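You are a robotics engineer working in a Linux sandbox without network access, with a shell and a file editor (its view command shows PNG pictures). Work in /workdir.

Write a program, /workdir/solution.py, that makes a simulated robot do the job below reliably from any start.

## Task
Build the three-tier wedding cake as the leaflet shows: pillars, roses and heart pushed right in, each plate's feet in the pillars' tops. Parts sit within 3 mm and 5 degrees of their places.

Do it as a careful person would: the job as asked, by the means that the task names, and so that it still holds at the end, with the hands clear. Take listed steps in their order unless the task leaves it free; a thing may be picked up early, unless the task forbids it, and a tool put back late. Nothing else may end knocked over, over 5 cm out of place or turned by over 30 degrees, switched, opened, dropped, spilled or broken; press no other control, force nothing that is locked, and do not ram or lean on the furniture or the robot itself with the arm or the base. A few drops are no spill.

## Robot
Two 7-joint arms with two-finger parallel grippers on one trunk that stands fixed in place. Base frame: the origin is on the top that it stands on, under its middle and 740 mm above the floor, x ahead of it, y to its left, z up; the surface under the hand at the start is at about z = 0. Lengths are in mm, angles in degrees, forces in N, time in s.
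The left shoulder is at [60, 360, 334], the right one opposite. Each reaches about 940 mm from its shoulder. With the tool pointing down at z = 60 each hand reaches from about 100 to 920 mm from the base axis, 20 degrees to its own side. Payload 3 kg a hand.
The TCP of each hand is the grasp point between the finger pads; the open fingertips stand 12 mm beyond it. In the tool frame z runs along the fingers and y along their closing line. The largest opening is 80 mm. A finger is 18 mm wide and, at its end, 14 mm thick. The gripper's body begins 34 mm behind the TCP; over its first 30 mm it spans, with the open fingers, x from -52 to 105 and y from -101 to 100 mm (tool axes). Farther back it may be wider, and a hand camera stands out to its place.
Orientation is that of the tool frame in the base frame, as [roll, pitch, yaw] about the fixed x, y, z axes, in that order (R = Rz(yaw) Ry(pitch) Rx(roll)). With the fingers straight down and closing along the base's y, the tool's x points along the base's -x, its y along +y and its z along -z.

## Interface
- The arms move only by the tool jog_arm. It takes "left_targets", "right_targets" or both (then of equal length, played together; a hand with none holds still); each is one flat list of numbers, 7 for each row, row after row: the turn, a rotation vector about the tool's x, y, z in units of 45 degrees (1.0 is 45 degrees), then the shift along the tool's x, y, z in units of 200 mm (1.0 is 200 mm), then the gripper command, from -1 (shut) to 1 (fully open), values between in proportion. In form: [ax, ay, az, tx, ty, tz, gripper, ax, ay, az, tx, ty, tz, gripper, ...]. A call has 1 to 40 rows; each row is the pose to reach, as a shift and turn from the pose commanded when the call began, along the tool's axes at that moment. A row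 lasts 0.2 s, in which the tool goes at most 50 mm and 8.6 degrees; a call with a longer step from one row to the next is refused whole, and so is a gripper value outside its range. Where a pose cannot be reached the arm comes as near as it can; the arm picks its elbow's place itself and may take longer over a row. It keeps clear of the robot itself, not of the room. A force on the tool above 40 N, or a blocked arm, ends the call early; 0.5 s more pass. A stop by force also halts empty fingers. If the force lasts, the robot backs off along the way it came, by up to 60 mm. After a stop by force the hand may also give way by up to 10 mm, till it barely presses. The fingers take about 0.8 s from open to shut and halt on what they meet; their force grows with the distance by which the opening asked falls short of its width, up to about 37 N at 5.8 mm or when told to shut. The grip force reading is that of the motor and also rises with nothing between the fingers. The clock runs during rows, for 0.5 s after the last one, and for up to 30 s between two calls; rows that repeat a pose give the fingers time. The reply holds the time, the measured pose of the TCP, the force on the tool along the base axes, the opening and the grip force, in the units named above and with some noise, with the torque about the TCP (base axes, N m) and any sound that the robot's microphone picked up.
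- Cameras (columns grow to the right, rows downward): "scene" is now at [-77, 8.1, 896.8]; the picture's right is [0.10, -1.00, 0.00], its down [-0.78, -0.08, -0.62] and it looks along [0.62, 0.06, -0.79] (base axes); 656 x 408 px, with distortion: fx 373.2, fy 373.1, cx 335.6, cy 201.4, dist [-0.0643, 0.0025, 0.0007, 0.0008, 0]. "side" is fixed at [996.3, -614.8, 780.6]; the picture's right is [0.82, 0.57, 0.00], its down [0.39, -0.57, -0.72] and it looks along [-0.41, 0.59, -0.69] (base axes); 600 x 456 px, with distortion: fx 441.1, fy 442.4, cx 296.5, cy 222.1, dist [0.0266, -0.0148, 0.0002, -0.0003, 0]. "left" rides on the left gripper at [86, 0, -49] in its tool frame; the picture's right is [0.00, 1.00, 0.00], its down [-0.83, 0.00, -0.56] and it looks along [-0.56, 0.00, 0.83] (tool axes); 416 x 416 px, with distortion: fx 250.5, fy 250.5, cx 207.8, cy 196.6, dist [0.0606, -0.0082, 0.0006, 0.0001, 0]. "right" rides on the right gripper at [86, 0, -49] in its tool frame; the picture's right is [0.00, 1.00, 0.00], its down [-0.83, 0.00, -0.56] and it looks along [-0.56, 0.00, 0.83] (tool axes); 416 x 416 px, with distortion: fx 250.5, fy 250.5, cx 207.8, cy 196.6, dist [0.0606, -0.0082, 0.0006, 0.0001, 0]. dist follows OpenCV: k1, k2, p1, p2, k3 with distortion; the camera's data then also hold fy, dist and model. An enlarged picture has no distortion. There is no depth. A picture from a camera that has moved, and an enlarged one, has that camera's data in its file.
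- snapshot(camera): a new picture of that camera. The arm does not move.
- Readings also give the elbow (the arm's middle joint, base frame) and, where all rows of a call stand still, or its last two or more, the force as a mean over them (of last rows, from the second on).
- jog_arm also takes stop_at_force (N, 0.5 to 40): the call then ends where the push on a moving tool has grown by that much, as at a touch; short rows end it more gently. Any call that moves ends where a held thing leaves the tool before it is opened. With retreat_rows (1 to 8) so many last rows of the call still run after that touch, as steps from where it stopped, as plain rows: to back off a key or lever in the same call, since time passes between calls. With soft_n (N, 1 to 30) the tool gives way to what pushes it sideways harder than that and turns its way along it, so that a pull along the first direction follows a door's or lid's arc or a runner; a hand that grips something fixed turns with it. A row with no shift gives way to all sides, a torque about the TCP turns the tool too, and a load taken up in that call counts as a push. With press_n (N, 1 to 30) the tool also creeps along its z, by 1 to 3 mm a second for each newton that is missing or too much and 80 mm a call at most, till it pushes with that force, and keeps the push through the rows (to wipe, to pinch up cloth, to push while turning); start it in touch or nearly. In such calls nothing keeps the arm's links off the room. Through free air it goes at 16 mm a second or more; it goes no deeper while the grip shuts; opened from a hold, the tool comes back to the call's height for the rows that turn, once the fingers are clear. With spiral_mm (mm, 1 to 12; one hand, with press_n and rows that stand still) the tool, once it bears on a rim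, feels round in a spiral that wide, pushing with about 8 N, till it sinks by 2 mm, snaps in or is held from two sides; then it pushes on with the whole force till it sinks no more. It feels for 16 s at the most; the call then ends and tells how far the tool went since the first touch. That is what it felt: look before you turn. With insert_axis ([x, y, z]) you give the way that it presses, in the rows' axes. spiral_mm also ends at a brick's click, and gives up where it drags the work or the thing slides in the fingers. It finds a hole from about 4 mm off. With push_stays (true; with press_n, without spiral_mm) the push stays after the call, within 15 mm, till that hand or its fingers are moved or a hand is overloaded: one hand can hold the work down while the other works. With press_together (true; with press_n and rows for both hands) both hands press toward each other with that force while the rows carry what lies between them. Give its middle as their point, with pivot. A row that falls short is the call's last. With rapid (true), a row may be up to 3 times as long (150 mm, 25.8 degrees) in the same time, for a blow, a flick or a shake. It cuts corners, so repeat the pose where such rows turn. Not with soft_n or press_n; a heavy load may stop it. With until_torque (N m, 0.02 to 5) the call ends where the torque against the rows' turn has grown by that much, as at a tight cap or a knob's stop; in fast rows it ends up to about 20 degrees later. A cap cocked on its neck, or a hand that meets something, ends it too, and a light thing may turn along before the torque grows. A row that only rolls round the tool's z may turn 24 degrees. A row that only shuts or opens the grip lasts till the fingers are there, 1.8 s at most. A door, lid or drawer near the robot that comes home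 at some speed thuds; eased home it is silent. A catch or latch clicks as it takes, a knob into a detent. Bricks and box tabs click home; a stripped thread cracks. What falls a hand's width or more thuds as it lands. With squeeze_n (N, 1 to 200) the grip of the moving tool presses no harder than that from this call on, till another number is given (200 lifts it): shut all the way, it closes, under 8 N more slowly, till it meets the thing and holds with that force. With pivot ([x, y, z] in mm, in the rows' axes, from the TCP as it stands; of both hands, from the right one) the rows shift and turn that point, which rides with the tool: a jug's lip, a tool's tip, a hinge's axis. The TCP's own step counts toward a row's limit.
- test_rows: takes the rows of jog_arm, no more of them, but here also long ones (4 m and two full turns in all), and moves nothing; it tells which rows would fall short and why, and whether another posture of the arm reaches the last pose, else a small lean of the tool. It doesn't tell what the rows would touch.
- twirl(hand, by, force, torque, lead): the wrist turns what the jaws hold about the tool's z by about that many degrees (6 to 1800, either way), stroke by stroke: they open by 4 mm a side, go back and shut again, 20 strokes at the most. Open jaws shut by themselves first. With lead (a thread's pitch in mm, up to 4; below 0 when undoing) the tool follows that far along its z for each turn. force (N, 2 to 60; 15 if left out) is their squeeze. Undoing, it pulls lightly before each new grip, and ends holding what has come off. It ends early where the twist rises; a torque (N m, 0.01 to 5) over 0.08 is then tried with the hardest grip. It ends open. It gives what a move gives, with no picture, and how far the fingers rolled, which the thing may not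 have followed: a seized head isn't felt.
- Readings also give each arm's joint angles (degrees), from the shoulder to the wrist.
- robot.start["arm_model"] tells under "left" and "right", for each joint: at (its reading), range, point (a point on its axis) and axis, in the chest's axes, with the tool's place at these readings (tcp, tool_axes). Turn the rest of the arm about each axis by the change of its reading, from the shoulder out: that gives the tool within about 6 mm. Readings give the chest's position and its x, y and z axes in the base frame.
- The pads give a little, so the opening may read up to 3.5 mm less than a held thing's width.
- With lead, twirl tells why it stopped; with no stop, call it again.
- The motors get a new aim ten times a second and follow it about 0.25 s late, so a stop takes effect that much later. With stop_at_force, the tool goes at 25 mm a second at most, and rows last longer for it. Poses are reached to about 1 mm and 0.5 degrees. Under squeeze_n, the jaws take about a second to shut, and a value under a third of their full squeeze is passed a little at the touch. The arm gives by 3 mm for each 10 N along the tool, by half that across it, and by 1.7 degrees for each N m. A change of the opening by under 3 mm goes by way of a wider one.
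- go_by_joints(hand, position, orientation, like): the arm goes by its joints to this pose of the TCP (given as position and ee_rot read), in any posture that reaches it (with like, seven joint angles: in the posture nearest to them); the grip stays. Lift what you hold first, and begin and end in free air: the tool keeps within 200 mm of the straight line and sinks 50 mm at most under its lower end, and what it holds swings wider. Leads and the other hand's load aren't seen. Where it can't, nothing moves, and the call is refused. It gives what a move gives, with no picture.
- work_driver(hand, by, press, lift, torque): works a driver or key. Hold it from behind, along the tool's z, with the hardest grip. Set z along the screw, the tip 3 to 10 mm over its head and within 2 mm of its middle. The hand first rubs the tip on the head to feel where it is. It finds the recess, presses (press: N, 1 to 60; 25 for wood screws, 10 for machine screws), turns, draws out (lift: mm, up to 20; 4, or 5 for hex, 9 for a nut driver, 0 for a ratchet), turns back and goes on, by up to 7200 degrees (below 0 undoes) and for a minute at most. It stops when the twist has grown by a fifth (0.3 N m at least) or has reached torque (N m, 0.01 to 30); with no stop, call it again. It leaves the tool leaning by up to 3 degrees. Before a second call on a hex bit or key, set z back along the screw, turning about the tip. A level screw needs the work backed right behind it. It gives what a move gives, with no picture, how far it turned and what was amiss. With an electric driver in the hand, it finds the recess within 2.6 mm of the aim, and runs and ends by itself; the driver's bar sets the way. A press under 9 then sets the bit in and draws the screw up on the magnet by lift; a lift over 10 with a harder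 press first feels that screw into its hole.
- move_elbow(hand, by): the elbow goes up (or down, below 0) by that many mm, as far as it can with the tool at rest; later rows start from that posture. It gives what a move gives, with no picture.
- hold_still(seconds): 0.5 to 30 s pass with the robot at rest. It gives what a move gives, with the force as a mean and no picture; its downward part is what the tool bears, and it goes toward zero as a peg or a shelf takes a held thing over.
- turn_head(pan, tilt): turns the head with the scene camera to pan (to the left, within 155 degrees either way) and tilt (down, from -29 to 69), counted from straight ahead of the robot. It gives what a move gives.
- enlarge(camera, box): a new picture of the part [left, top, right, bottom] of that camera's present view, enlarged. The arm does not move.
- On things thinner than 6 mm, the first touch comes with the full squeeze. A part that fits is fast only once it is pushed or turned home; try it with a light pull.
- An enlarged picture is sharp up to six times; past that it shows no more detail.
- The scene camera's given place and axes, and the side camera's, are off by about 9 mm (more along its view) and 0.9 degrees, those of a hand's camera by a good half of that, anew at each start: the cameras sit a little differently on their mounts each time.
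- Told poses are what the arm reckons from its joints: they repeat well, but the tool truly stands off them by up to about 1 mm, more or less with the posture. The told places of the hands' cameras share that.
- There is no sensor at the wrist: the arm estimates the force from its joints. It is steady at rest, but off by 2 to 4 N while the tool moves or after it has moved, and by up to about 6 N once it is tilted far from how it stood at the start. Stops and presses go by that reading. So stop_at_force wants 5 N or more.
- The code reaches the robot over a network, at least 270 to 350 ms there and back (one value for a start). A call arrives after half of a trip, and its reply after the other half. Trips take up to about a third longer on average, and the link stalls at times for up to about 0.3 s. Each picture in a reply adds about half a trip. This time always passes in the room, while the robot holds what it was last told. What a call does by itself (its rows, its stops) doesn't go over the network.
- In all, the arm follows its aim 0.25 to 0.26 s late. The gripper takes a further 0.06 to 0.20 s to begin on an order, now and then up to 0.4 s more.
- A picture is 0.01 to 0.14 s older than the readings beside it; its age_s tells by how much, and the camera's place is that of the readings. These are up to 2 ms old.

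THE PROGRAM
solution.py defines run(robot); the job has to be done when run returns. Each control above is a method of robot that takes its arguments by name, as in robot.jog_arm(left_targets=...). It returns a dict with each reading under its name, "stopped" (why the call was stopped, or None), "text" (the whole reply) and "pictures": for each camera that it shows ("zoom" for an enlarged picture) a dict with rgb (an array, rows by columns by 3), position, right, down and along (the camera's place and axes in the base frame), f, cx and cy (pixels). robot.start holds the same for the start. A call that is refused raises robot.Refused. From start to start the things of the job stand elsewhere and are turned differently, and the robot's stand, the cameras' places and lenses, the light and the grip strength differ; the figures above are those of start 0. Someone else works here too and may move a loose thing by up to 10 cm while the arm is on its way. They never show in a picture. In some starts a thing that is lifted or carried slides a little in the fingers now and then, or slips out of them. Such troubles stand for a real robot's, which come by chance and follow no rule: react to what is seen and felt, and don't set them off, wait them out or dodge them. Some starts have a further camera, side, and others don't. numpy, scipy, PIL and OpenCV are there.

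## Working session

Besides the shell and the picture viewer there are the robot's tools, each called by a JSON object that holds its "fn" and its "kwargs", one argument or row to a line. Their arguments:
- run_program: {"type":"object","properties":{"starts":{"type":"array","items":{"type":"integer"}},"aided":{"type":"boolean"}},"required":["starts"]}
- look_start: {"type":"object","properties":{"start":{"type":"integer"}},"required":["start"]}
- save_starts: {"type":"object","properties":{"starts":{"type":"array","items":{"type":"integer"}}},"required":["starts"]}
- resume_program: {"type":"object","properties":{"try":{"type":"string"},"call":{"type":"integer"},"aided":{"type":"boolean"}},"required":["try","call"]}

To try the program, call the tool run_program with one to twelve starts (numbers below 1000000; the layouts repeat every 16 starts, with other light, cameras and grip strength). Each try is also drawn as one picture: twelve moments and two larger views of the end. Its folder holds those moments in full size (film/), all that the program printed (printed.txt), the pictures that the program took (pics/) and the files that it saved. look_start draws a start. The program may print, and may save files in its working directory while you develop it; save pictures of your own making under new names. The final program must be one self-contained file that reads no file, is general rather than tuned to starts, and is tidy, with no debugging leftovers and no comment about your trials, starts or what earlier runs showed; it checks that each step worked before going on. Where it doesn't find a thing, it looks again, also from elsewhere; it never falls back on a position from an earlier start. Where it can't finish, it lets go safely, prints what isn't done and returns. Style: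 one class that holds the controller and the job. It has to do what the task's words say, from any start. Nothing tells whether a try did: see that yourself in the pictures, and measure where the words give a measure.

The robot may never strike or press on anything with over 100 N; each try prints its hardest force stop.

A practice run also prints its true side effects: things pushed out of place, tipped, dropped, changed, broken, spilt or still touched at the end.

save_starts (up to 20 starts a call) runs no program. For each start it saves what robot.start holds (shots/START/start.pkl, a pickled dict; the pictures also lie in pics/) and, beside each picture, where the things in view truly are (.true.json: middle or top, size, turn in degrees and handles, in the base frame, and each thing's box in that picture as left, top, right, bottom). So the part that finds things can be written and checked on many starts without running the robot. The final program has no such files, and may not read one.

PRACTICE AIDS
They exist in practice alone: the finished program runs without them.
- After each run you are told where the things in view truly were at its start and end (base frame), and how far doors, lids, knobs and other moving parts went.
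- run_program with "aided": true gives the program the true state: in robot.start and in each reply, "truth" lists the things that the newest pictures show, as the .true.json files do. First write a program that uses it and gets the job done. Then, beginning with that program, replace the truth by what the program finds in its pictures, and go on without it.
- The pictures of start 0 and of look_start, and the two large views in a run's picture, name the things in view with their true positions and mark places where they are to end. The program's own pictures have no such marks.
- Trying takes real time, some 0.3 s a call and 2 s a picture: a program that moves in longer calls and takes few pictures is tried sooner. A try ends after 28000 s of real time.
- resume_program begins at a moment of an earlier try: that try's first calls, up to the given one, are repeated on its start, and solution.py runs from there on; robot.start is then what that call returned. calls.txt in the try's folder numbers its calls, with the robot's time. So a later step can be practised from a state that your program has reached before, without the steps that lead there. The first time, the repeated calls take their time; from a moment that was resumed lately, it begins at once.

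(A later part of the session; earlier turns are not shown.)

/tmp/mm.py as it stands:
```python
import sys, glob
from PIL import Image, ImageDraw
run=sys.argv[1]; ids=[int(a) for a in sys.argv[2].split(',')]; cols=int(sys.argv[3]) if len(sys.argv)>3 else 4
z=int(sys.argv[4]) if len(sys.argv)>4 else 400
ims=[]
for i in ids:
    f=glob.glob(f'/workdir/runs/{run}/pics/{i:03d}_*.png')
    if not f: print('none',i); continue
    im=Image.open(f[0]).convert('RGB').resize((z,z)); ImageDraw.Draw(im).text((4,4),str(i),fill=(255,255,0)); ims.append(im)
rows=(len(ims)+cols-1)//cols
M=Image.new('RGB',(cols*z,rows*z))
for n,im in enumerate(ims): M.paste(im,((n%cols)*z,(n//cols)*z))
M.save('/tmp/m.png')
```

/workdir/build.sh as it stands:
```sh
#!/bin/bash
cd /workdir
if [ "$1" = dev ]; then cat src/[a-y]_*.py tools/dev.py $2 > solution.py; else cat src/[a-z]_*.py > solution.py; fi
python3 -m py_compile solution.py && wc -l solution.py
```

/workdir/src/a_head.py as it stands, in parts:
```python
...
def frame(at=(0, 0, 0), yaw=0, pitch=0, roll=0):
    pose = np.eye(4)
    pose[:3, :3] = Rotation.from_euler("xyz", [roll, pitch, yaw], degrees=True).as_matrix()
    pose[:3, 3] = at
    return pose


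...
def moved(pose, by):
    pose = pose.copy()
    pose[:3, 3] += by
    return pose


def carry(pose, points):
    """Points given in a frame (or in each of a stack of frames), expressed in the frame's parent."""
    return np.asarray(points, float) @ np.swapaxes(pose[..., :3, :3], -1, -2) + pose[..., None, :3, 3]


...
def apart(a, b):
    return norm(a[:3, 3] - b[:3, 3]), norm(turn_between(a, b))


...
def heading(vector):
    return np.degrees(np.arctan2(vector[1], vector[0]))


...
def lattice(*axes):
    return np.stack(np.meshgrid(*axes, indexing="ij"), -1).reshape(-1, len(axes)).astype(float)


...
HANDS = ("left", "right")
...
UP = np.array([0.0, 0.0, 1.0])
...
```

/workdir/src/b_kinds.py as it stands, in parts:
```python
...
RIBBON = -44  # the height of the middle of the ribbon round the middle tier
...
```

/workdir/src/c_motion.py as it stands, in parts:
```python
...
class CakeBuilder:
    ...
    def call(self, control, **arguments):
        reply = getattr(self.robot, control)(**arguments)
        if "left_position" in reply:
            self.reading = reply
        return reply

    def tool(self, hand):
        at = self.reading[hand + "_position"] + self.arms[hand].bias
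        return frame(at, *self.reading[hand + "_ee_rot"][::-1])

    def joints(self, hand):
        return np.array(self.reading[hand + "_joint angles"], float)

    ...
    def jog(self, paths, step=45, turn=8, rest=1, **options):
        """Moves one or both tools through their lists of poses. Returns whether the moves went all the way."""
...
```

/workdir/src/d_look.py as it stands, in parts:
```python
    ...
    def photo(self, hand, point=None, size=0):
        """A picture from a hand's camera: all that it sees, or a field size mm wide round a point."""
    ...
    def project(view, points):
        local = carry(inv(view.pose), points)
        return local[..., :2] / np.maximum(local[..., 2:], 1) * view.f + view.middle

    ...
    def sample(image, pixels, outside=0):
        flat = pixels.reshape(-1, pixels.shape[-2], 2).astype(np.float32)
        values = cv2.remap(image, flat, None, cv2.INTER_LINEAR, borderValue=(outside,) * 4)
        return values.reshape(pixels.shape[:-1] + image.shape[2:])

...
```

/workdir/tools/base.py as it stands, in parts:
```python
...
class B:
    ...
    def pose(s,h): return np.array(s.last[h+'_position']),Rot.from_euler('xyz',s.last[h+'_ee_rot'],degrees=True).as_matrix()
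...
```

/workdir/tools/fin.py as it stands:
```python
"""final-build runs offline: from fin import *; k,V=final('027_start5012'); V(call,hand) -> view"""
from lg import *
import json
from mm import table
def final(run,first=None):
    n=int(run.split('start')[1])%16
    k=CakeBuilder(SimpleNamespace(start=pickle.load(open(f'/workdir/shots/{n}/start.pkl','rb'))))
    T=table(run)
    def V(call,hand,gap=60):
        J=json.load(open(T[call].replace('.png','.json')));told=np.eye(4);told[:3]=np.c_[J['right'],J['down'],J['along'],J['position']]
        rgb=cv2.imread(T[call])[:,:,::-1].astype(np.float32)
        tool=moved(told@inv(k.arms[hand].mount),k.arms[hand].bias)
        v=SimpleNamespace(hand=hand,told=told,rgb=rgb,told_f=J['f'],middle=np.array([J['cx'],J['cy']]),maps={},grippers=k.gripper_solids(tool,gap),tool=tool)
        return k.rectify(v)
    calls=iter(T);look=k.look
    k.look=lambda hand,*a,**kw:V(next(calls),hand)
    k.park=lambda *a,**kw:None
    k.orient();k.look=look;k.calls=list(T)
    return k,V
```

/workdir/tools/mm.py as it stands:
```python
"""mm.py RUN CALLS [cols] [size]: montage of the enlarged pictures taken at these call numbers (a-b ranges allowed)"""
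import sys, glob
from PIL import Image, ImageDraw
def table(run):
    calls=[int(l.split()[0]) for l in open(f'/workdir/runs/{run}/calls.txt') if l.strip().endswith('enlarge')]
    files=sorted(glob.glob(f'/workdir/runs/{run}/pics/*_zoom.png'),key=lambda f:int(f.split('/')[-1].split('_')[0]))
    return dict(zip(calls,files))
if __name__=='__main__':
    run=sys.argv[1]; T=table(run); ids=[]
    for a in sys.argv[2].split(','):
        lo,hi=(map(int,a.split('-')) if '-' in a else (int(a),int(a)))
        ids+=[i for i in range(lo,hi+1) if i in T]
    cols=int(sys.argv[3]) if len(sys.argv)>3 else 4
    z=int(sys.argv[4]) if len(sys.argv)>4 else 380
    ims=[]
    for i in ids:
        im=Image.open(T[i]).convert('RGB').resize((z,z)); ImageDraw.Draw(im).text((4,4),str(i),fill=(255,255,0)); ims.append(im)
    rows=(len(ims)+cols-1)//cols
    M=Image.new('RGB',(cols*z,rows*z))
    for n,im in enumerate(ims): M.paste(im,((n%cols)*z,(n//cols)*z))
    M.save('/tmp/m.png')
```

View /tmp/m1.png

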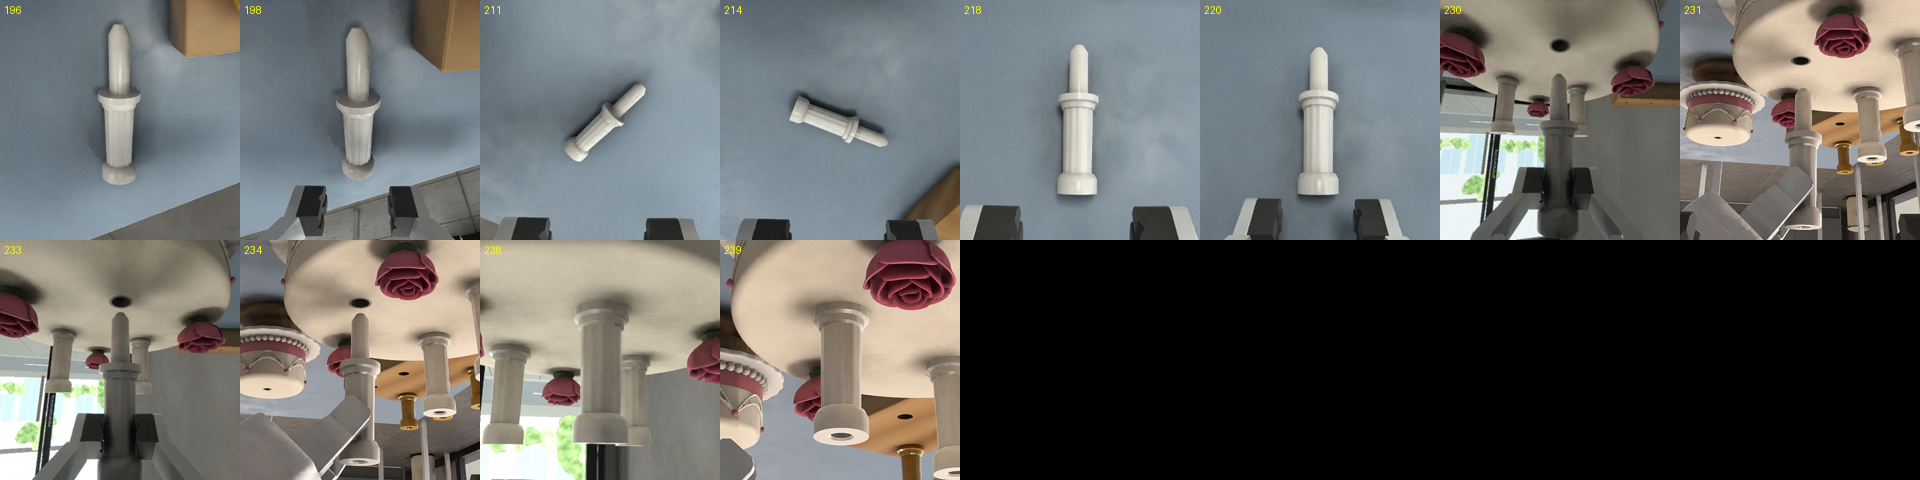

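View /tmp/m.png

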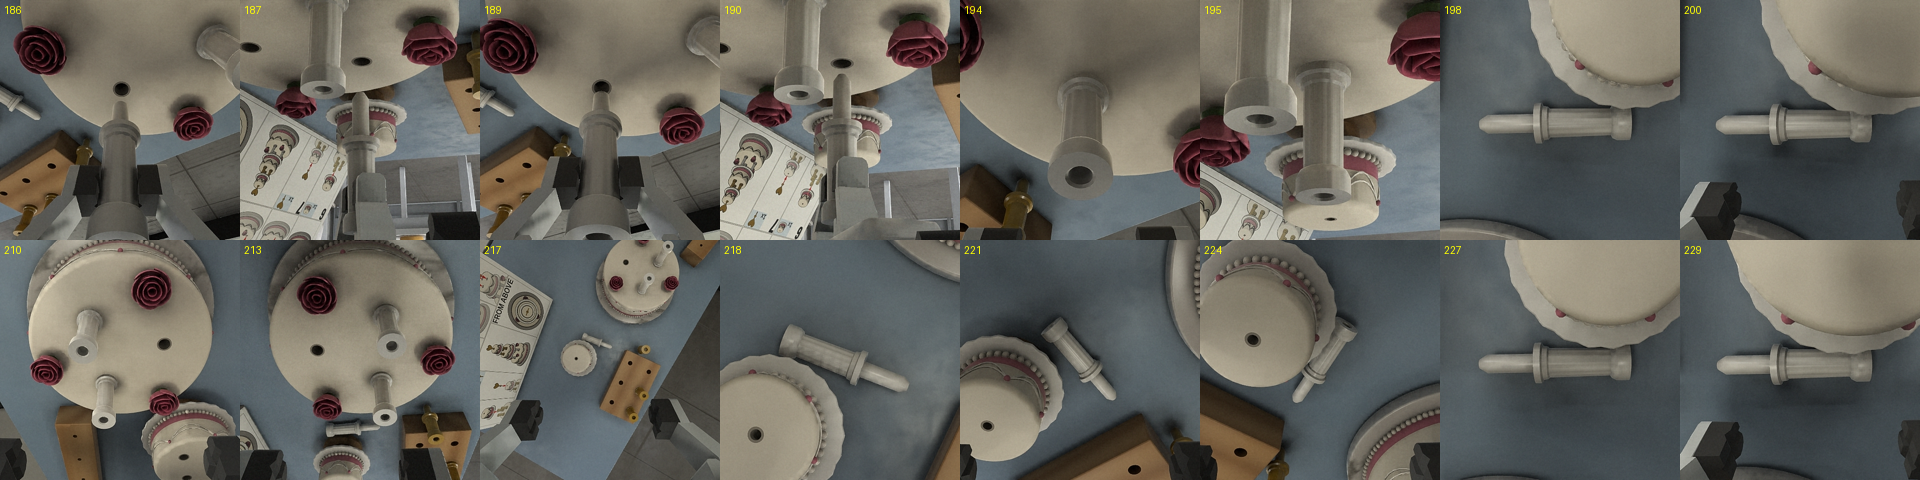

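{"fn": "run_program", "kwargs": {
  "starts": [300001,300003,300005,300006,300009],
  "aided": false
}}

```text
start 300001: the program ran to its end; ended at 686 s after 361 calls; force stops 0; side effects: none; picture: runs/048_start300001/film.png
truly, at the start (base frame, mm): middle cake tier middle [520.0, 293.0, 62.0], turned 89.0 degrees; top cake tier middle [547.0, -233.0, 57.0], turned 123.0 degrees; heart topper middle [768.0, 461.0, 60.0], turned 96.0 degrees; tall white pillar middle [687.0, -266.0, 56.0], turned 89.0 degrees; short gold pillar middle [747.0, -267.0, 53.0], turned 89.0 degrees; sugar rose middle [786.0, 270.0, 47.0], turned 96.0 degrees; tall white pillar middle [689.0, -203.0, 56.0], turned 89.0 degrees; short gold pillar middle [749.0, -204.0, 53.0], turned 89.0 degrees; sugar rose middle [780.0, 334.0, 47.0], turned 96.0 degrees; tall white pillar middle [690.0, -140.0, 56.0], turned 89.0 degrees; short gold pillar middle [750.0, -141.0, 53.0], turned 89.0 degrees; sugar rose middle [774.0, 398.0, 47.0], turned 96.0 degrees; wedding cake leaflet middle [341.0, -340.0, 133.0], turned 87.0 degrees; narrow wooden riser middle [547.0, -233.0, 18.0], turned 123.0 degrees; wide wooden riser middle [520.0, 293.0, 18.0], turned 89.0 degrees; bottom cake tier middle [615.0, 50.0, 44.0], turned 90.0 degrees
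truly, at the end (base frame, mm): middle cake tier middle [615.0, 50.0, 174.0], turned 91.0 degrees; top cake tier middle [615.0, 50.0, 273.0], turned 91.0 degrees; heart topper middle [615.0, 50.0, 317.0], turned 90.0 degrees; tall white pillar middle [639.0, 92.0, 100.0], turned 119.0 degrees; short gold pillar middle [631.0, 78.0, 216.0], turned 104.0 degrees; sugar rose middle [575.0, 119.0, 91.0], turned 80.0 degrees; tall white pillar middle [639.0, 9.0, 100.0], turned 104.0 degrees; short gold pillar middle [583.0, 50.0, 216.0], turned 94.0 degrees; sugar rose middle [575.0, -18.0, 91.0], turned 65.0 degrees; tall white pillar middle [567.0, 50.0, 100.0], turned 103.0 degrees; short gold pillar middle [631.0, 24.0, 216.0], turned 105.0 degrees; sugar rose middle [694.0, 50.0, 91.0], turned 80.0 degrees; wedding cake leaflet middle [341.0, -340.0, 133.0], turned 87.0 degrees
Setback: the top tier's feet are not over the pillars
The cake is built.

start 300003: the program ran to its end; ended at 1084 s after 444 calls; force stops 0; side effects: none; picture: runs/048_start300003/film.png
truly, at the start (base frame, mm): middle cake tier middle [506.0, 318.0, 62.0], turned 68.0 degrees; top cake tier middle [545.0, -232.0, 57.0], turned 62.0 degrees; heart topper middle [699.0, 470.0, 60.0], turned 92.0 degrees; tall white pillar middle [701.0, -292.0, 56.0], turned 107.0 degrees; short gold pillar middle [758.0, -274.0, 53.0], turned 107.0 degrees; sugar rose middle [707.0, 278.0, 47.0], turned 92.0 degrees; tall white pillar middle [683.0, -231.0, 56.0], turned 107.0 degrees; short gold pillar middle [740.0, -214.0, 53.0], turned 107.0 degrees; sugar rose middle [704.0, 342.0, 47.0], turned 92.0 degrees; tall white pillar middle [665.0, -171.0, 56.0],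 turned 107.0 degrees; short gold pillar middle [692.0, -113.0, 37.0], turned 119.0 degrees; sugar rose middle [701.0, 406.0, 47.0], turned 92.0 degrees; bottom cake tier middle [615.0, 50.0, 44.0], turned 90.0 degrees; wedding cake leaflet middle [347.0, -290.0, 133.0], turned 93.0 degrees; wide wooden riser middle [506.0, 318.0, 18.0], turned 68.0 degrees; narrow wooden riser middle [545.0, -232.0, 18.0], turned 62.0 degrees
truly, at the end (base frame, mm): middle cake tier middle [506.0, 318.0, 62.0], turned 68.0 degrees; top cake tier middle [545.0, -232.0, 57.0], turned 62.0 degrees; heart topper middle [717.0, 474.0, 60.0], turned 92.0 degrees; tall white pillar middle [639.0, 9.0, 100.0], turned 137.0 degrees; short gold pillar middle [758.0, -274.0, 53.0], turned 107.0 degrees; sugar rose middle [694.0, 50.0, 91.0], turned 77.0 degrees; tall white pillar middle [638.0, 92.0, 100.0], turned 122.0 degrees; short gold pillar middle [740.0, -214.0, 53.0], turned 107.0 degrees; sugar rose middle [575.0, 119.0, 91.0], turned 77.0 degrees; tall white pillar middle [567.0, 51.0, 100.0], turned 121.0 degrees; short gold pillar middle [692.0, -113.0, 37.0], turned 119.0 degrees; sugar rose middle [575.0, -18.0, 91.0], turned 62.0 degrees; wedding cake leaflet middle [347.0, -290.0, 133.0], turned 93.0 degrees
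Setback: the hands met something beside the middle tier
Setback: the hands met something beside the middle tier
Setback: the hands met something beside the middle tier
Setback: the hands met something beside the middle tier
Setback: the hands met something beside the middle tier
Setback: the hands met something beside the middle tier
Setback: the middle tier is no longer where it was
Setback: the hands met something beside the middle tier
Setback: the hands met something beside the middle tier
Setback: the hands met something beside the middle tier
Giving up: the hands met something beside the middle tier
Not done: middle tier, short pillar, top tier, heart

start 300005: the program ran to its end; ended at 1434 s after 457 calls; force stops 0; side effects: none; picture: runs/048_start300005/film.png
truly, at the start (base frame, mm): middle cake tier middle [566.0, 319.0, 62.0], turned 83.0 degrees; top cake tier middle [588.0, -172.0, 57.0], turned 82.0 degrees; heart topper middle [705.0, 456.0, 60.0], turned 99.0 degrees; tall white pillar middle [721.0, -282.0, 56.0], turned 95.0 degrees; short gold pillar middle [781.0, -276.0, 53.0], turned 95.0 degrees; sugar rose middle [734.0, 266.0, 47.0], turned 99.0 degrees; tall white pillar middle [715.0, -219.0, 56.0], turned 95.0 degrees; short gold pillar middle [775.0, -213.0, 53.0], turned 95.0 degrees; sugar rose middle [724.0, 329.0, 47.0], turned 99.0 degrees; tall white pillar middle [709.0, -156.0, 56.0], turned 95.0 degrees; short gold pillar middle [769.0, -151.0, 53.0], turned 95.0 degrees; sugar rose middle [715.0, 392.0, 47.0], turned 99.0 degrees; wedding cake leaflet middle [328.0, -146.0, 133.0], turned 93.0 degrees; narrow wooden riser middle [588.0, -172.0, 18.0], turned 82.0 degrees; pillar block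 middle [745.0, -216.0, 22.0], turned 95.0 degrees
truly, at the end (base frame, mm): middle cake tier middle [570.0, 313.0, 62.0], turned 91.0 degrees; top cake tier middle [588.0, -172.0, 57.0], turned 82.0 degrees; heart topper middle [705.0, 456.0, 60.0], turned 99.0 degrees; tall white pillar middle [639.0, 92.0, 100.0], turned 125.0 degrees; short gold pillar middle [781.0, -276.0, 53.0], turned 95.0 degrees; sugar rose middle [576.0, -19.0, 91.0], turned 68.0 degrees; tall white pillar middle [639.0, 8.0, 100.0], turned 110.0 degrees; short gold pillar middle [775.0, -213.0, 53.0], turned 95.0 degrees; sugar rose middle [575.0, 118.0, 91.0], turned 64.0 degrees; tall white pillar middle [567.0, 50.0, 100.0], turned 110.0 degrees; short gold pillar middle [769.0, -151.0, 53.0], turned 95.0 degrees; sugar rose middle [694.0, 50.0, 91.0], turned 83.0 degrees
Setback: the middle tier did not come up between the hands
Setback: the middle tier did not come up between the hands
Setback: the middle tier did not come up between the hands
Setback: the middle tier did not come up between the hands
Setback: the middle tier did not come up between the hands
Setback: the middle tier did not come up between the hands
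Setback: the middle tier did not come up between the hands
Setback: the middle tier did not come up between the hands
Setback: the middle tier did not come up between the hands
Setback: the middle tier did not come up between the hands
Giving up: the middle tier did not come up between the hands
Not done: middle tier, short pillar, top tier, heart

start 300006: the program ran to its end; ended at 717 s after 357 calls; force stops 0; side effects: none; picture: runs/048_start300006/film.png
truly, at the start (base frame, mm): middle cake tier middle [533.0, 310.0, 62.0], turned 106.0 degrees; top cake tier middle [534.0, -223.0, 57.0], turned 86.0 degrees; heart topper middle [749.0, 473.0, 60.0], turned 94.0 degrees; tall white pillar middle [694.0, -311.0, 56.0], turned 105.0 degrees; short gold pillar middle [752.0, -296.0, 53.0], turned 105.0 degrees; sugar rose middle [763.0, 281.0, 47.0], turned 94.0 degrees; tall white pillar middle [678.0, -250.0, 56.0], turned 105.0 degrees; short gold pillar middle [736.0, -235.0, 53.0], turned 105.0 degrees; sugar rose middle [758.0, 345.0, 47.0], turned 94.0 degrees; tall white pillar middle [662.0, -189.0, 56.0], turned 105.0 degrees; short gold pillar middle [720.0, -174.0, 53.0], turned 105.0 degrees; sugar rose middle [753.0, 409.0, 47.0], turned 94.0 degrees; narrow wooden riser middle [534.0, -223.0, 18.0], turned 86.0 degrees; pillar block middle [707.0, -242.0, 22.0], turned 105.0 degrees; bottom cake tier middle [615.0, 50.0, 44.0], turned 90.0 degrees; wedding cake leaflet middle [295.0, -197.0, 133.0], turned 99.0 degrees
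truly, at the end (base frame, mm): middle cake tier middle [615.0, 50.0, 174.0], turned 92.0 degrees; top cake tier middle [615.0, 50.0, 273.0], turned 93.0 degrees; heart topper middle [614.0, 50.0, 317.0], turned 90.0 degrees; tall white pillar middle [640.0, 9.0, 100.0], turned 135.0 degrees; short gold pillar middle [630.0, 78.0, 216.0], turned 136.0 degrees; sugar rose middle [576.0, -18.0, 91.0], turned 64.0 degrees; tall white pillar middle [638.0, 92.0, 100.0], turned 135.0 degrees; short gold pillar middle [631.0, 23.0, 216.0], turned 121.0 degrees; sugar rose middle [694.0, 50.0, 91.0], turned 84.0 degrees; tall white pillar middle [567.0, 49.0, 100.0], turned 118.0 degrees; short gold pillar middle [583.0, 49.0, 216.0], turned 91.0 degrees; sugar rose middle [576.0, 118.0, 91.0], turned 65.0 degrees
The cake is built.

start 300009: the program ran to its end; ended at 749 s after 375 calls; force stops 0; side effects: none; picture: runs/048_start300009/film.png
truly, at the start (base frame, mm): middle cake tier middle [456.0, 402.0, 62.0], turned 83.0 degrees; top cake tier middle [542.0, -102.0, 57.0], turned 93.0 degrees; heart topper middle [773.0, 517.0, 60.0], turned 73.0 degrees; tall white pillar middle [668.0, -250.0, 56.0], turned 93.0 degrees; short gold pillar middle [728.0, -247.0, 53.0], turned 93.0 degrees; sugar rose middle [717.0, 334.0, 47.0], turned 73.0 degrees; tall white pillar middle [664.0, -187.0, 56.0], turned 93.0 degrees; short gold pillar middle [724.0, -184.0, 53.0], turned 93.0 degrees; sugar rose middle [735.0, 395.0, 47.0], turned 73.0 degrees; tall white pillar middle [661.0, -124.0, 56.0], turned 93.0 degrees; short gold pillar middle [721.0, -121.0, 53.0], turned 93.0 degrees; sugar rose middle [754.0, 456.0, 47.0], turned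 73.0 degrees; narrow wooden riser middle [542.0, -102.0, 18.0], turned 93.0 degrees; pillar block middle [694.0, -186.0, 22.0], turned 93.0 degrees; bottom cake tier middle [615.0, 150.0, 44.0], turned 90.0 degrees; wedding cake leaflet middle [353.0, -82.0, 133.0], turned 96.0 degrees
truly, at the end (base frame, mm): middle cake tier middle [615.0, 150.0, 174.0], turned 89.0 degrees; top cake tier middle [615.0, 150.0, 273.0], turned 88.0 degrees; heart topper middle [615.0, 150.0, 317.0], turned 90.0 degrees; tall white pillar middle [639.0, 191.0, 100.0], turned 123.0 degrees; short gold pillar middle [632.0, 177.0, 216.0], turned 119.0 degrees; sugar rose middle [694.0, 150.0, 91.0], turned 74.0 degrees; tall white pillar middle [567.0, 150.0, 100.0], turned 123.0 degrees; short gold pillar middle [583.0, 151.0, 216.0], turned 76.0 degrees; sugar rose middle [576.0, 81.0, 91.0], turned 42.0 degrees; tall white pillar middle [639.0, 108.0, 100.0], turned 107.0 degrees; short gold pillar middle [630.0, 122.0, 216.0], turned 103.0 degrees; sugar rose middle [576.0, 219.0, 91.0], turned 44.0 degrees; wide wooden riser middle [455.0, 401.0, 18.0], turned 83.0 degrees
Setback: the middle tier did not come up between the hands
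The cake is built.
```

```bash
cd /workdir; for r in 048_start300003 048_start300005; do echo $r; sed -n 178,262p runs/$r/calls.txt | awk '{printf "%s%s(%.0f) ", $1, substr($4,1,1), $2} END{print ""}'; done; PYTHONPATH=$PYTHONPATH:tools python3 tools/mm.py 048_start300003 186-250 6 300; cp /tmp/m.png /tmp/m1.png;  PYTHONPATH=$PYTHONPATH:tools python3 tools/mm.py 048_start300005 184-245 6 300
```

```text
048_start300003
178e(353) 179e(354) 180j(358) 181e(358) 182j(360) 183e(360) 184j(362) 185j(364) 186j(366) 187h(367) 188j(371) 189j(374) 190j(378) 191j(380) 192e(380) 193e(380) 194j(383) 195e(383) 196e(384) 197j(389) 198j(390) 199j(392) 200e(392) 201e(393) 202j(401) 203e(401) 204j(402) 205e(403) 206j(404) 207j(406) 208j(409) 209h(410) 210j(414) 211j(416) 212j(419) 213j(421) 214e(421) 215e(421) 216j(424) 217e(424) 218e(424) 219j(430) 220j(431) 221j(433) 222e(433) 223e(433) 224j(437) 225e(438) 226j(440) 227e(440) 228j(442) 229j(444) 230j(447) 231h(448) 232j(452) 233j(461) 234j(466) 235j(469) 236j(470) 237e(471) 238e(471) 239j(474) 240e(474) 241e(474) 242j(479) 243j(481) 244j(482) 245e(483) 246e(483) 247j(490) 248g(492) 249j(501) 250j(509) 251g(511) 252j(518) 253g(520) 254e(520) 255j(528) 256g(530) 257j(532) 258e(533) 259j(544) 260j(545) 261j(553) 262g(556) 
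048_start300005
178h(332) 179j(335) 180j(345) 181j(349) 182j(350) 183j(354) 184j(356) 185e(356) 186e(356) 187j(359) 188e(359) 189e(360) 190j(365) 191j(366) 192j(368) 193e(368) 194e(369) 195j(376) 196j(385) 197j(394) 198g(395) 199j(403) 200e(403) 201j(411) 202j(414) 203e(415) 204j(446) 205j(447) 206j(455) 207g(457) 208j(458) 209e(459) 210e(459) 211j(461) 212j(464) 213j(465) 214j(469) 215j(474) 216j(479) 217e(479) 218j(488) 219j(490) 220j(492) 221j(495) 222e(495) 223j(503) 224g(506) 225j(512) 226e(512) 227j(544) 228j(545) 229j(552) 230g(554) 231j(556) 232e(556) 233e(557) 234j(559) 235j(561) 236j(563) 237j(567) 238j(573) 239j(577) 240e(577) 241j(586) 242j(588) 243j(590) 244j(592) 245j(594) 246e(595) 247j(602) 248g(604) 249j(607) 250e(607) 251j(638) 252j(640) 253j(647) 254g(649) 255j(651) 256e(651) 257e(652) 258j(654) 259j(656) 260j(658) 261j(662) 262j(668) 
```

View /tmp/m1.png

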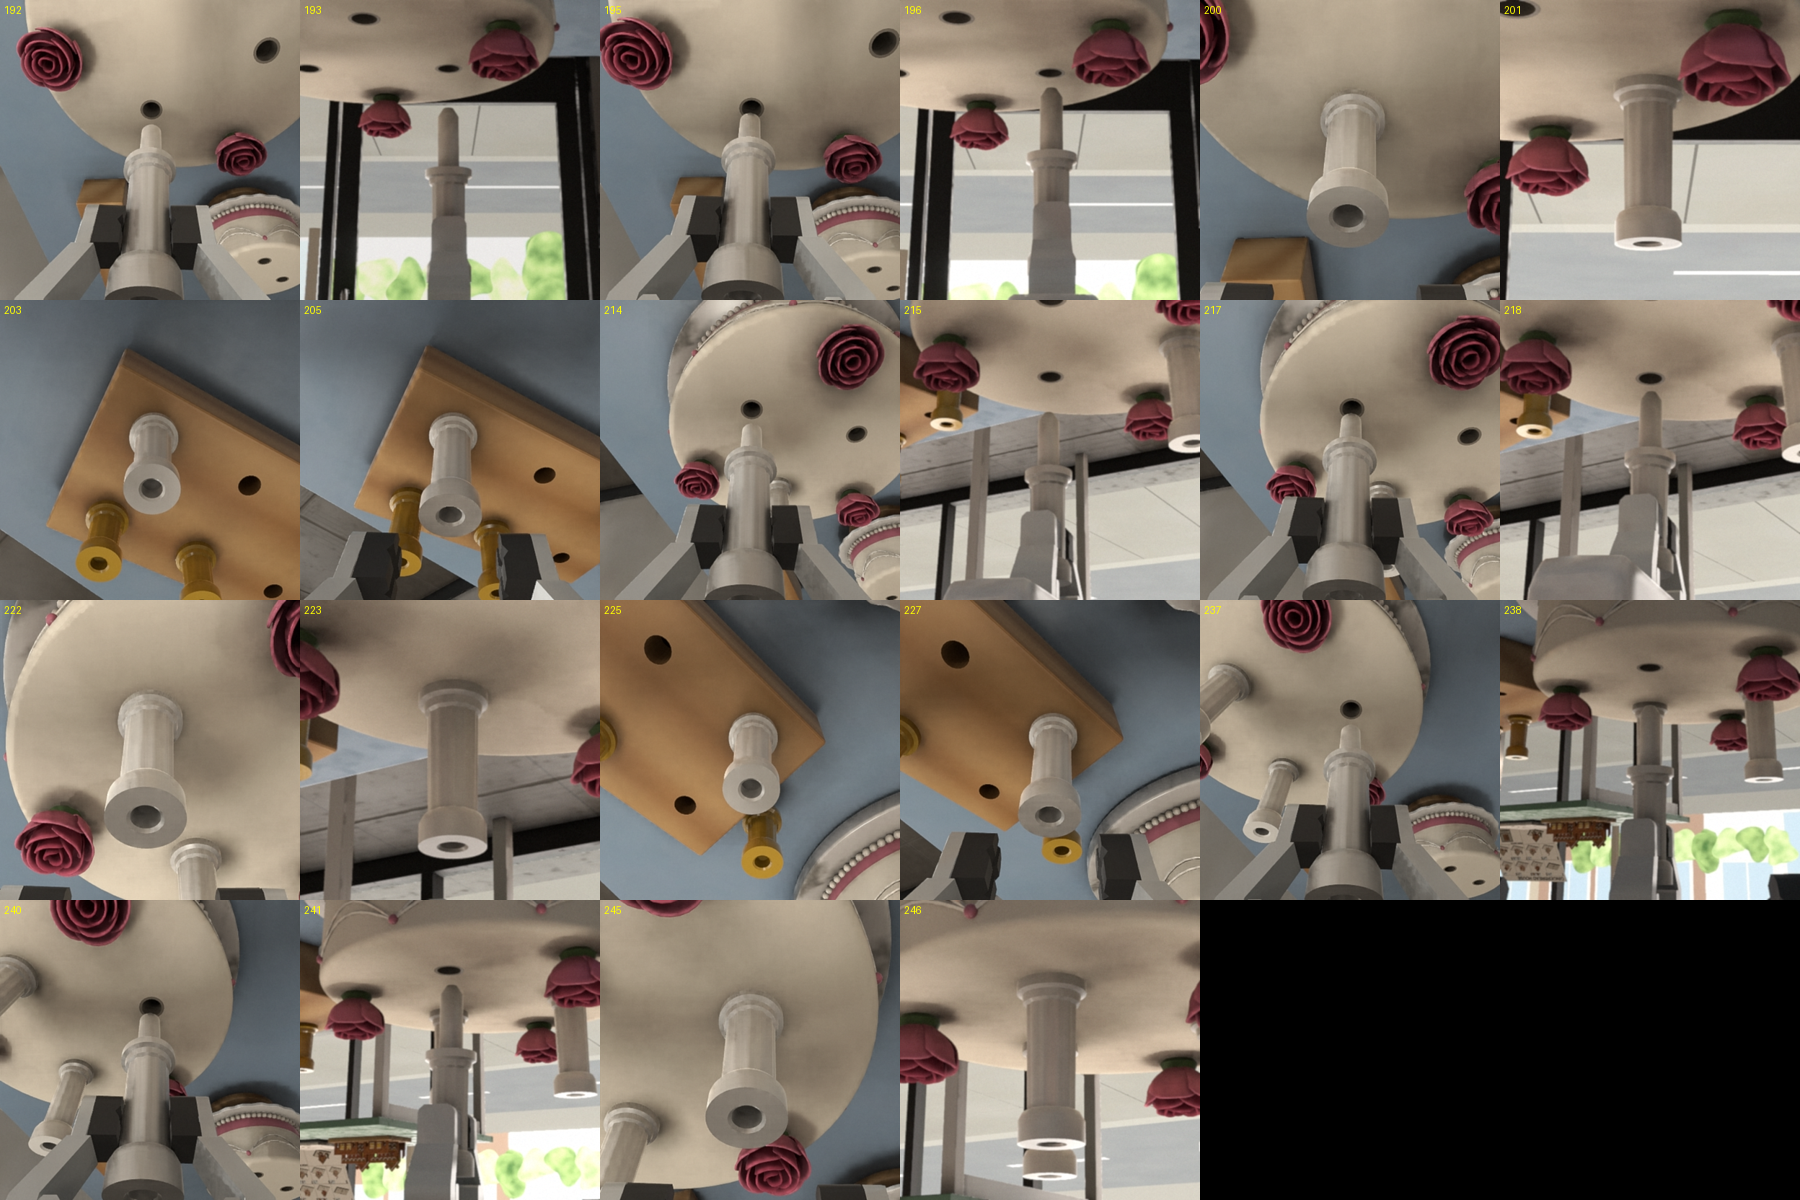

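View /tmp/m.png

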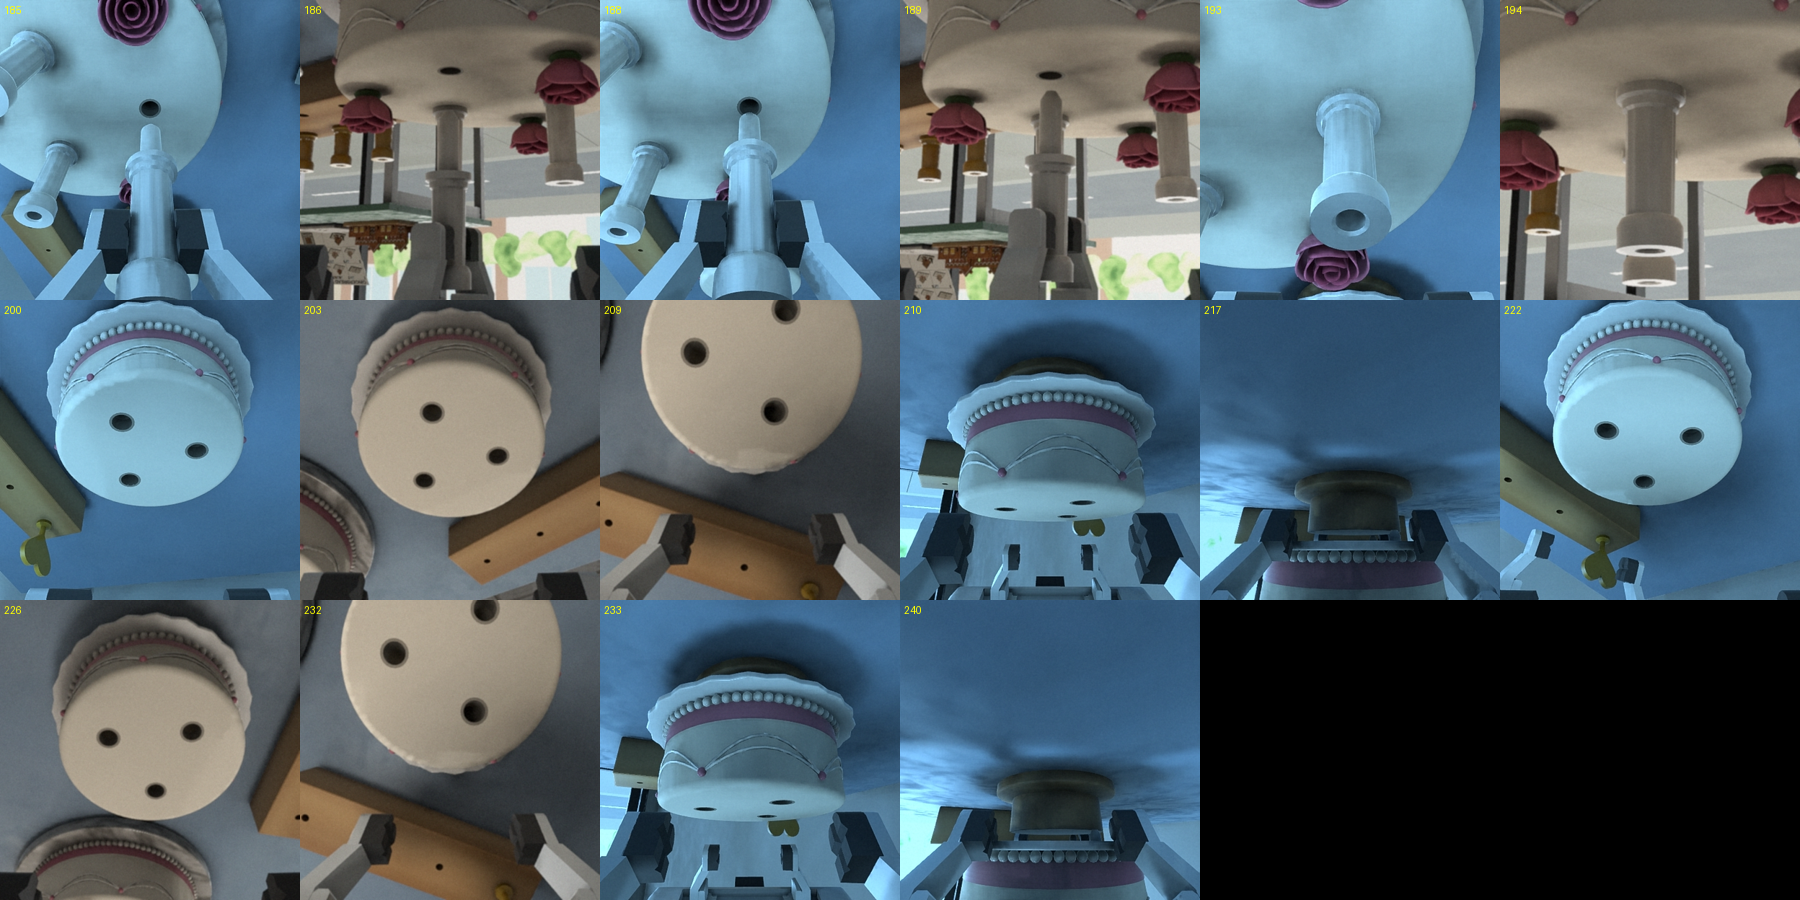

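```bash
cd /workdir && sed -n 254,330p runs/048_start300003/calls.txt | awk '{printf "%s%s(%.0f) ", $1, substr($4,1,1), $2} END{print ""}'; PYTHONPATH=$PYTHONPATH:tools python3 tools/mm.py 048_start300003 254-285 4 330; cat > /tmp/s1.py <<'E'
from fin import *
k,V=final('048_start300005')
for c in (217,240):
    v=V(c,'right');pose=frame((566,319,104))
    facing, heights = heading(v.pose[:3, 3] - pose[:3, 3]), np.arange(-68, -25, 0.25)
    for turn in -20,0,20:
        spots = carry(frame(pose[:3, 3], facing + turn), lattice([60], range(-6, 7, 2), heights))
        raw=k.sample(v.rgb, k.project(v, spots));colours = np.log(raw + 4)
        red = (colours[:, 0] - colours[:, 1]).reshape(-1, len(heights)).mean(0)
        band = np.convolve(red - np.median(red), np.full(45, 1 / 45), "same")
        print(c,turn,RIBBON - heights[band.argmax()],band.max().round(2))
    print(np.c_[heights,raw.reshape(-1,len(heights),3).mean(0),red][::12].round(2).tolist())
E
PYTHONPATH=$PYTHONPATH:tools python3 /tmp/s1.py
```

```text
254e(520) 255j(528) 256g(530) 257j(532) 258e(533) 259j(544) 260j(545) 261j(553) 262g(556) 263j(557) 264e(557) 265e(558) 266j(560) 267j(562) 268h(563) 269j(565) 270j(568) 271e(568) 272j(576) 273g(577) 274j(581) 275e(582) 276j(591) 277j(592) 278j(600) 279g(603) 280j(604) 281e(604) 282e(605) 283j(606) 284j(609) 285h(610) 286j(612) 287j(615) 288e(615) 289j(623) 290g(625) 291j(628) 292e(628) 293j(637) 294j(639) 295j(647) 296g(649) 297j(650) 298e(651) 299e(651) 300j(653) 301j(655) 302h(656) 303j(658) 304j(666) 305g(668) 306j(673) 307j(674) 308e(674) 309j(684) 310j(690) 311g(692) 312e(692) 313j(696) 314e(696) 315j(710) 316g(711) 317j(715) 318j(716) 319j(724) 320g(727) 321j(728) 322e(729) 323e(729) 324j(731) 325j(733) 326h(734) 327j(736) 328j(739) 329e(739) 330j(747) 
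217 -20 -13.75 0.16
217 0 -13.25 0.13
217 20 -14.0 0.18
[[-68.0, 43.54, 59.37, 68.12, -0.29], [-65.0, 44.29, 64.24, 75.74, -0.34], [-62.0, 32.82, 48.99, 57.66, -0.45], [-59.0, 48.61, 75.48, 95.03, -0.41], [-56.0, 39.1, 57.79, 67.73, -0.37], [-53.0, 59.4, 85.42, 99.66, -0.35], [-50.0, 43.03, 44.09, 61.56, -0.02], [-47.0, 48.74, 49.32, 68.52, -0.01], [-44.0, 45.26, 47.64, 65.74, -0.05], [-41.0, 42.64, 46.74, 64.46, -0.08], [-38.0, 52.89, 78.27, 90.45, -0.37], [-35.0, 0.0, 0.0, 0.0, 0.0], [-32.0, 0.0, 0.0, 0.0, 0.0], [-29.0, 0.0, 0.0, 0.0, 0.0], [-26.0, 0.0, 0.0, 0.0, 0.0]]
240 -20 -13.75 0.19
240 0 -13.25 0.17
240 20 -14.0 0.19
[[-68.0, 47.2, 64.82, 73.09, -0.3], [-65.0, 49.22, 71.88, 85.56, -0.35], [-62.0, 29.35, 45.04, 53.32, -0.46], [-59.0, 56.43, 88.11, 111.43, -0.42], [-56.0, 31.32, 50.81, 62.87, -0.51], [-53.0, 65.19, 92.99, 108.06, -0.35], [-50.0, 48.65, 50.04, 68.23, -0.03], [-47.0, 54.73, 55.67, 76.3, -0.02], [-44.0, 48.83, 52.58, 71.22, -0.07], [-41.0, 45.54, 49.96, 69.59, -0.09], [-38.0, 56.01, 82.78, 96.26, -0.37], [-35.0, 0.0, 0.0, 0.0, 0.0], [-32.0, 0.0, 0.0, 0.0, 0.0], [-29.0, 0.0, 0.0, 0.0, 0.0], [-26.0, 0.0, 0.0, 0.0, 0.0]]
```

View /tmp/m.png

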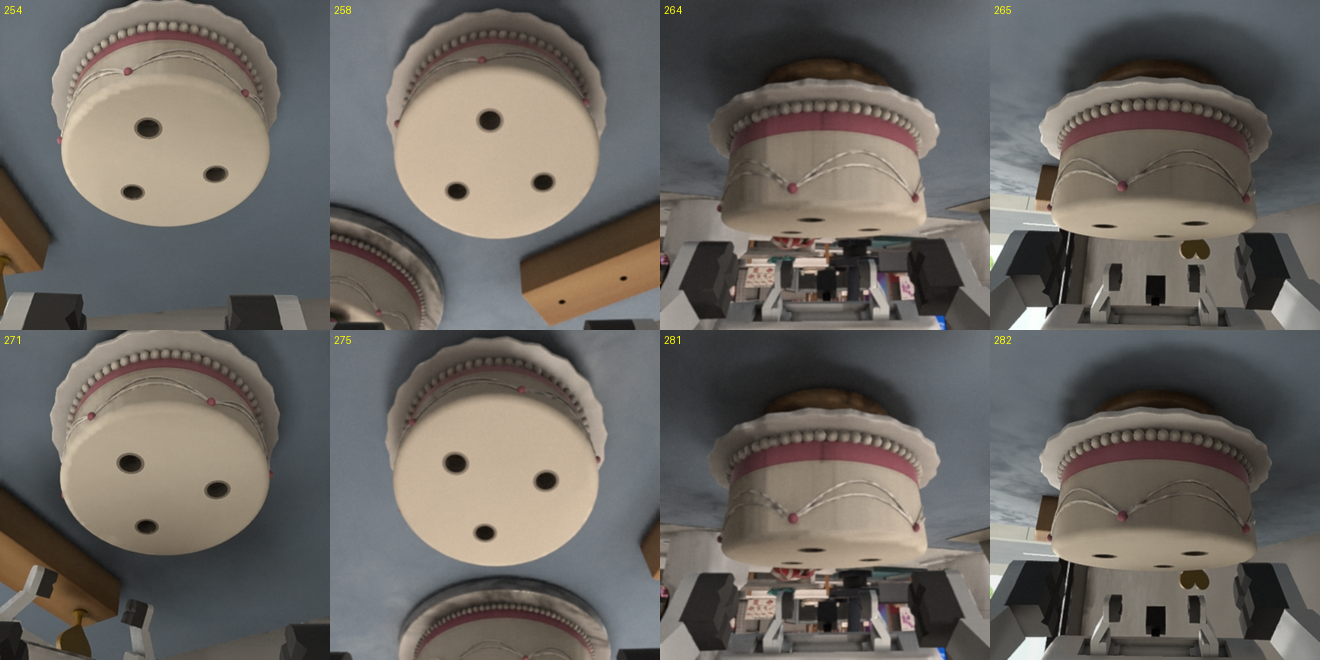

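```bash
cd /workdir; cat > /tmp/x.py <<'E'
def DEV(k):
    for h in HANDS:k.arms[h].gap=60
    def rep(tag):
        print(tag,k.stopped if hasattr(k,'stopped') else '',[(h[0],k.tool(h)[:3,3].round(1).tolist(),np.round(apart(k.tool(h),k.arms[h].aim),1).tolist(),k.reading[h+'_wrist_force']) for h in HANDS])
    rep('start');print([k.joints(h).tolist() for h in HANDS],[k.reading[h+'_elbow'] for h in HANDS],[k.reading[h+'_ee_rot'] for h in HANDS])
    top={h:k.tool(h) for h in HANDS}
    k.jog({h:[moved(top[h],-30*UP)] for h in HANDS},step=5,stop_at_force=8);rep('down');print([k.joints(h).tolist() for h in HANDS])
    for h in HANDS:k.photo(h)
    k.call('enlarge',camera='scene',box=[150,60,400,260])
    k.jog({h:[top[h]] for h in HANDS},step=5);rep('up')
    for z in range(5,31,5):
        k.jog({h:[moved(top[h],-z*UP)] for h in HANDS},step=5,stop_at_force=15);rep(z)
    k.jog({h:[top[h]] for h in HANDS},step=5);rep('up')
E
./build.sh dev /tmp/x.py
```

```text
1888 solution.py
```

{"fn": "resume_program", "kwargs": {
  "try": "048_start300003",
  "call": 266,
  "aided": true
}}

```text
start 300003: the program crashed; ended at 560 s after 0 calls; force stops 0; side effects: none; picture: runs/049_start300003/film.png
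truly, at the start (base frame, mm): middle cake tier middle [506.0, 318.0, 62.0], turned 68.0 degrees; top cake tier middle [545.0, -232.0, 57.0], turned 62.0 degrees; heart topper middle [699.0, 470.0, 60.0], turned 92.0 degrees; tall white pillar middle [701.0, -292.0, 56.0], turned 107.0 degrees; short gold pillar middle [758.0, -274.0, 53.0], turned 107.0 degrees; sugar rose middle [707.0, 278.0, 47.0], turned 92.0 degrees; tall white pillar middle [683.0, -231.0, 56.0], turned 107.0 degrees; short gold pillar middle [740.0, -214.0, 53.0], turned 107.0 degrees; sugar rose middle [704.0, 342.0, 47.0], turned 92.0 degrees; tall white pillar middle [665.0, -171.0, 56.0], turned 107.0 degrees; short gold pillar middle [692.0, -113.0, 37.0], turned 119.0 degrees; sugar rose middle [701.0, 406.0, 47.0], turned 92.0 degrees; bottom cake tier middle [615.0, 50.0, 44.0], turned 90.0 degrees; wedding cake leaflet middle [347.0, -290.0, 133.0], turned 93.0 degrees; wide wooden riser middle [506.0, 318.0, 18.0], turned 68.0 degrees; narrow wooden riser middle [545.0, -232.0, 18.0], turned 62.0 degrees
truly, at the end (base frame, mm): middle cake tier middle [506.0, 318.0, 62.0], turned 68.0 degrees; top cake tier middle [545.0, -232.0, 57.0], turned 62.0 degrees; heart topper middle [699.0, 470.0, 60.0], turned 92.0 degrees; tall white pillar middle [639.0, 9.0, 100.0], turned 137.0 degrees; short gold pillar middle [758.0, -274.0, 53.0], turned 107.0 degrees; sugar rose middle [694.0, 50.0, 91.0], turned 77.0 degrees; tall white pillar middle [638.0, 92.0, 100.0], turned 122.0 degrees; short gold pillar middle [740.0, -214.0, 53.0], turned 107.0 degrees; sugar rose middle [575.0, 119.0, 91.0], turned 77.0 degrees; tall white pillar middle [567.0, 51.0, 100.0], turned 121.0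 degrees; short gold pillar middle [692.0, -113.0, 37.0], turned 119.0 degrees; sugar rose middle [575.0, -18.0, 91.0], turned 62.0 degrees; wide wooden riser middle [506.0, 318.0, 18.0], turned 68.0 degrees; flower block middle [703.0, 374.0, 22.0], turned 92.0 degrees; bottom cake tier middle [615.0, 50.0, 44.0], turned 90.0 degrees
Traceback (most recent call last):
  File "solution.py", line 1808, in run
    k=CakeBuilder(robot)
  File "solution.py", line 280, in __init__
    self.arms = {hand: self.describe_arm(hand) for hand in HANDS}
                       ~~~~~~~~~~~~~~~~~^^^^^^
  File "solution.py", line 286, in describe_arm
    model, camera = start["arm_model"][hand], start["pictures"][hand]
                                              ~~~~~~~~~~~~~~~~~^^^^^^
KeyError: 'left'
```

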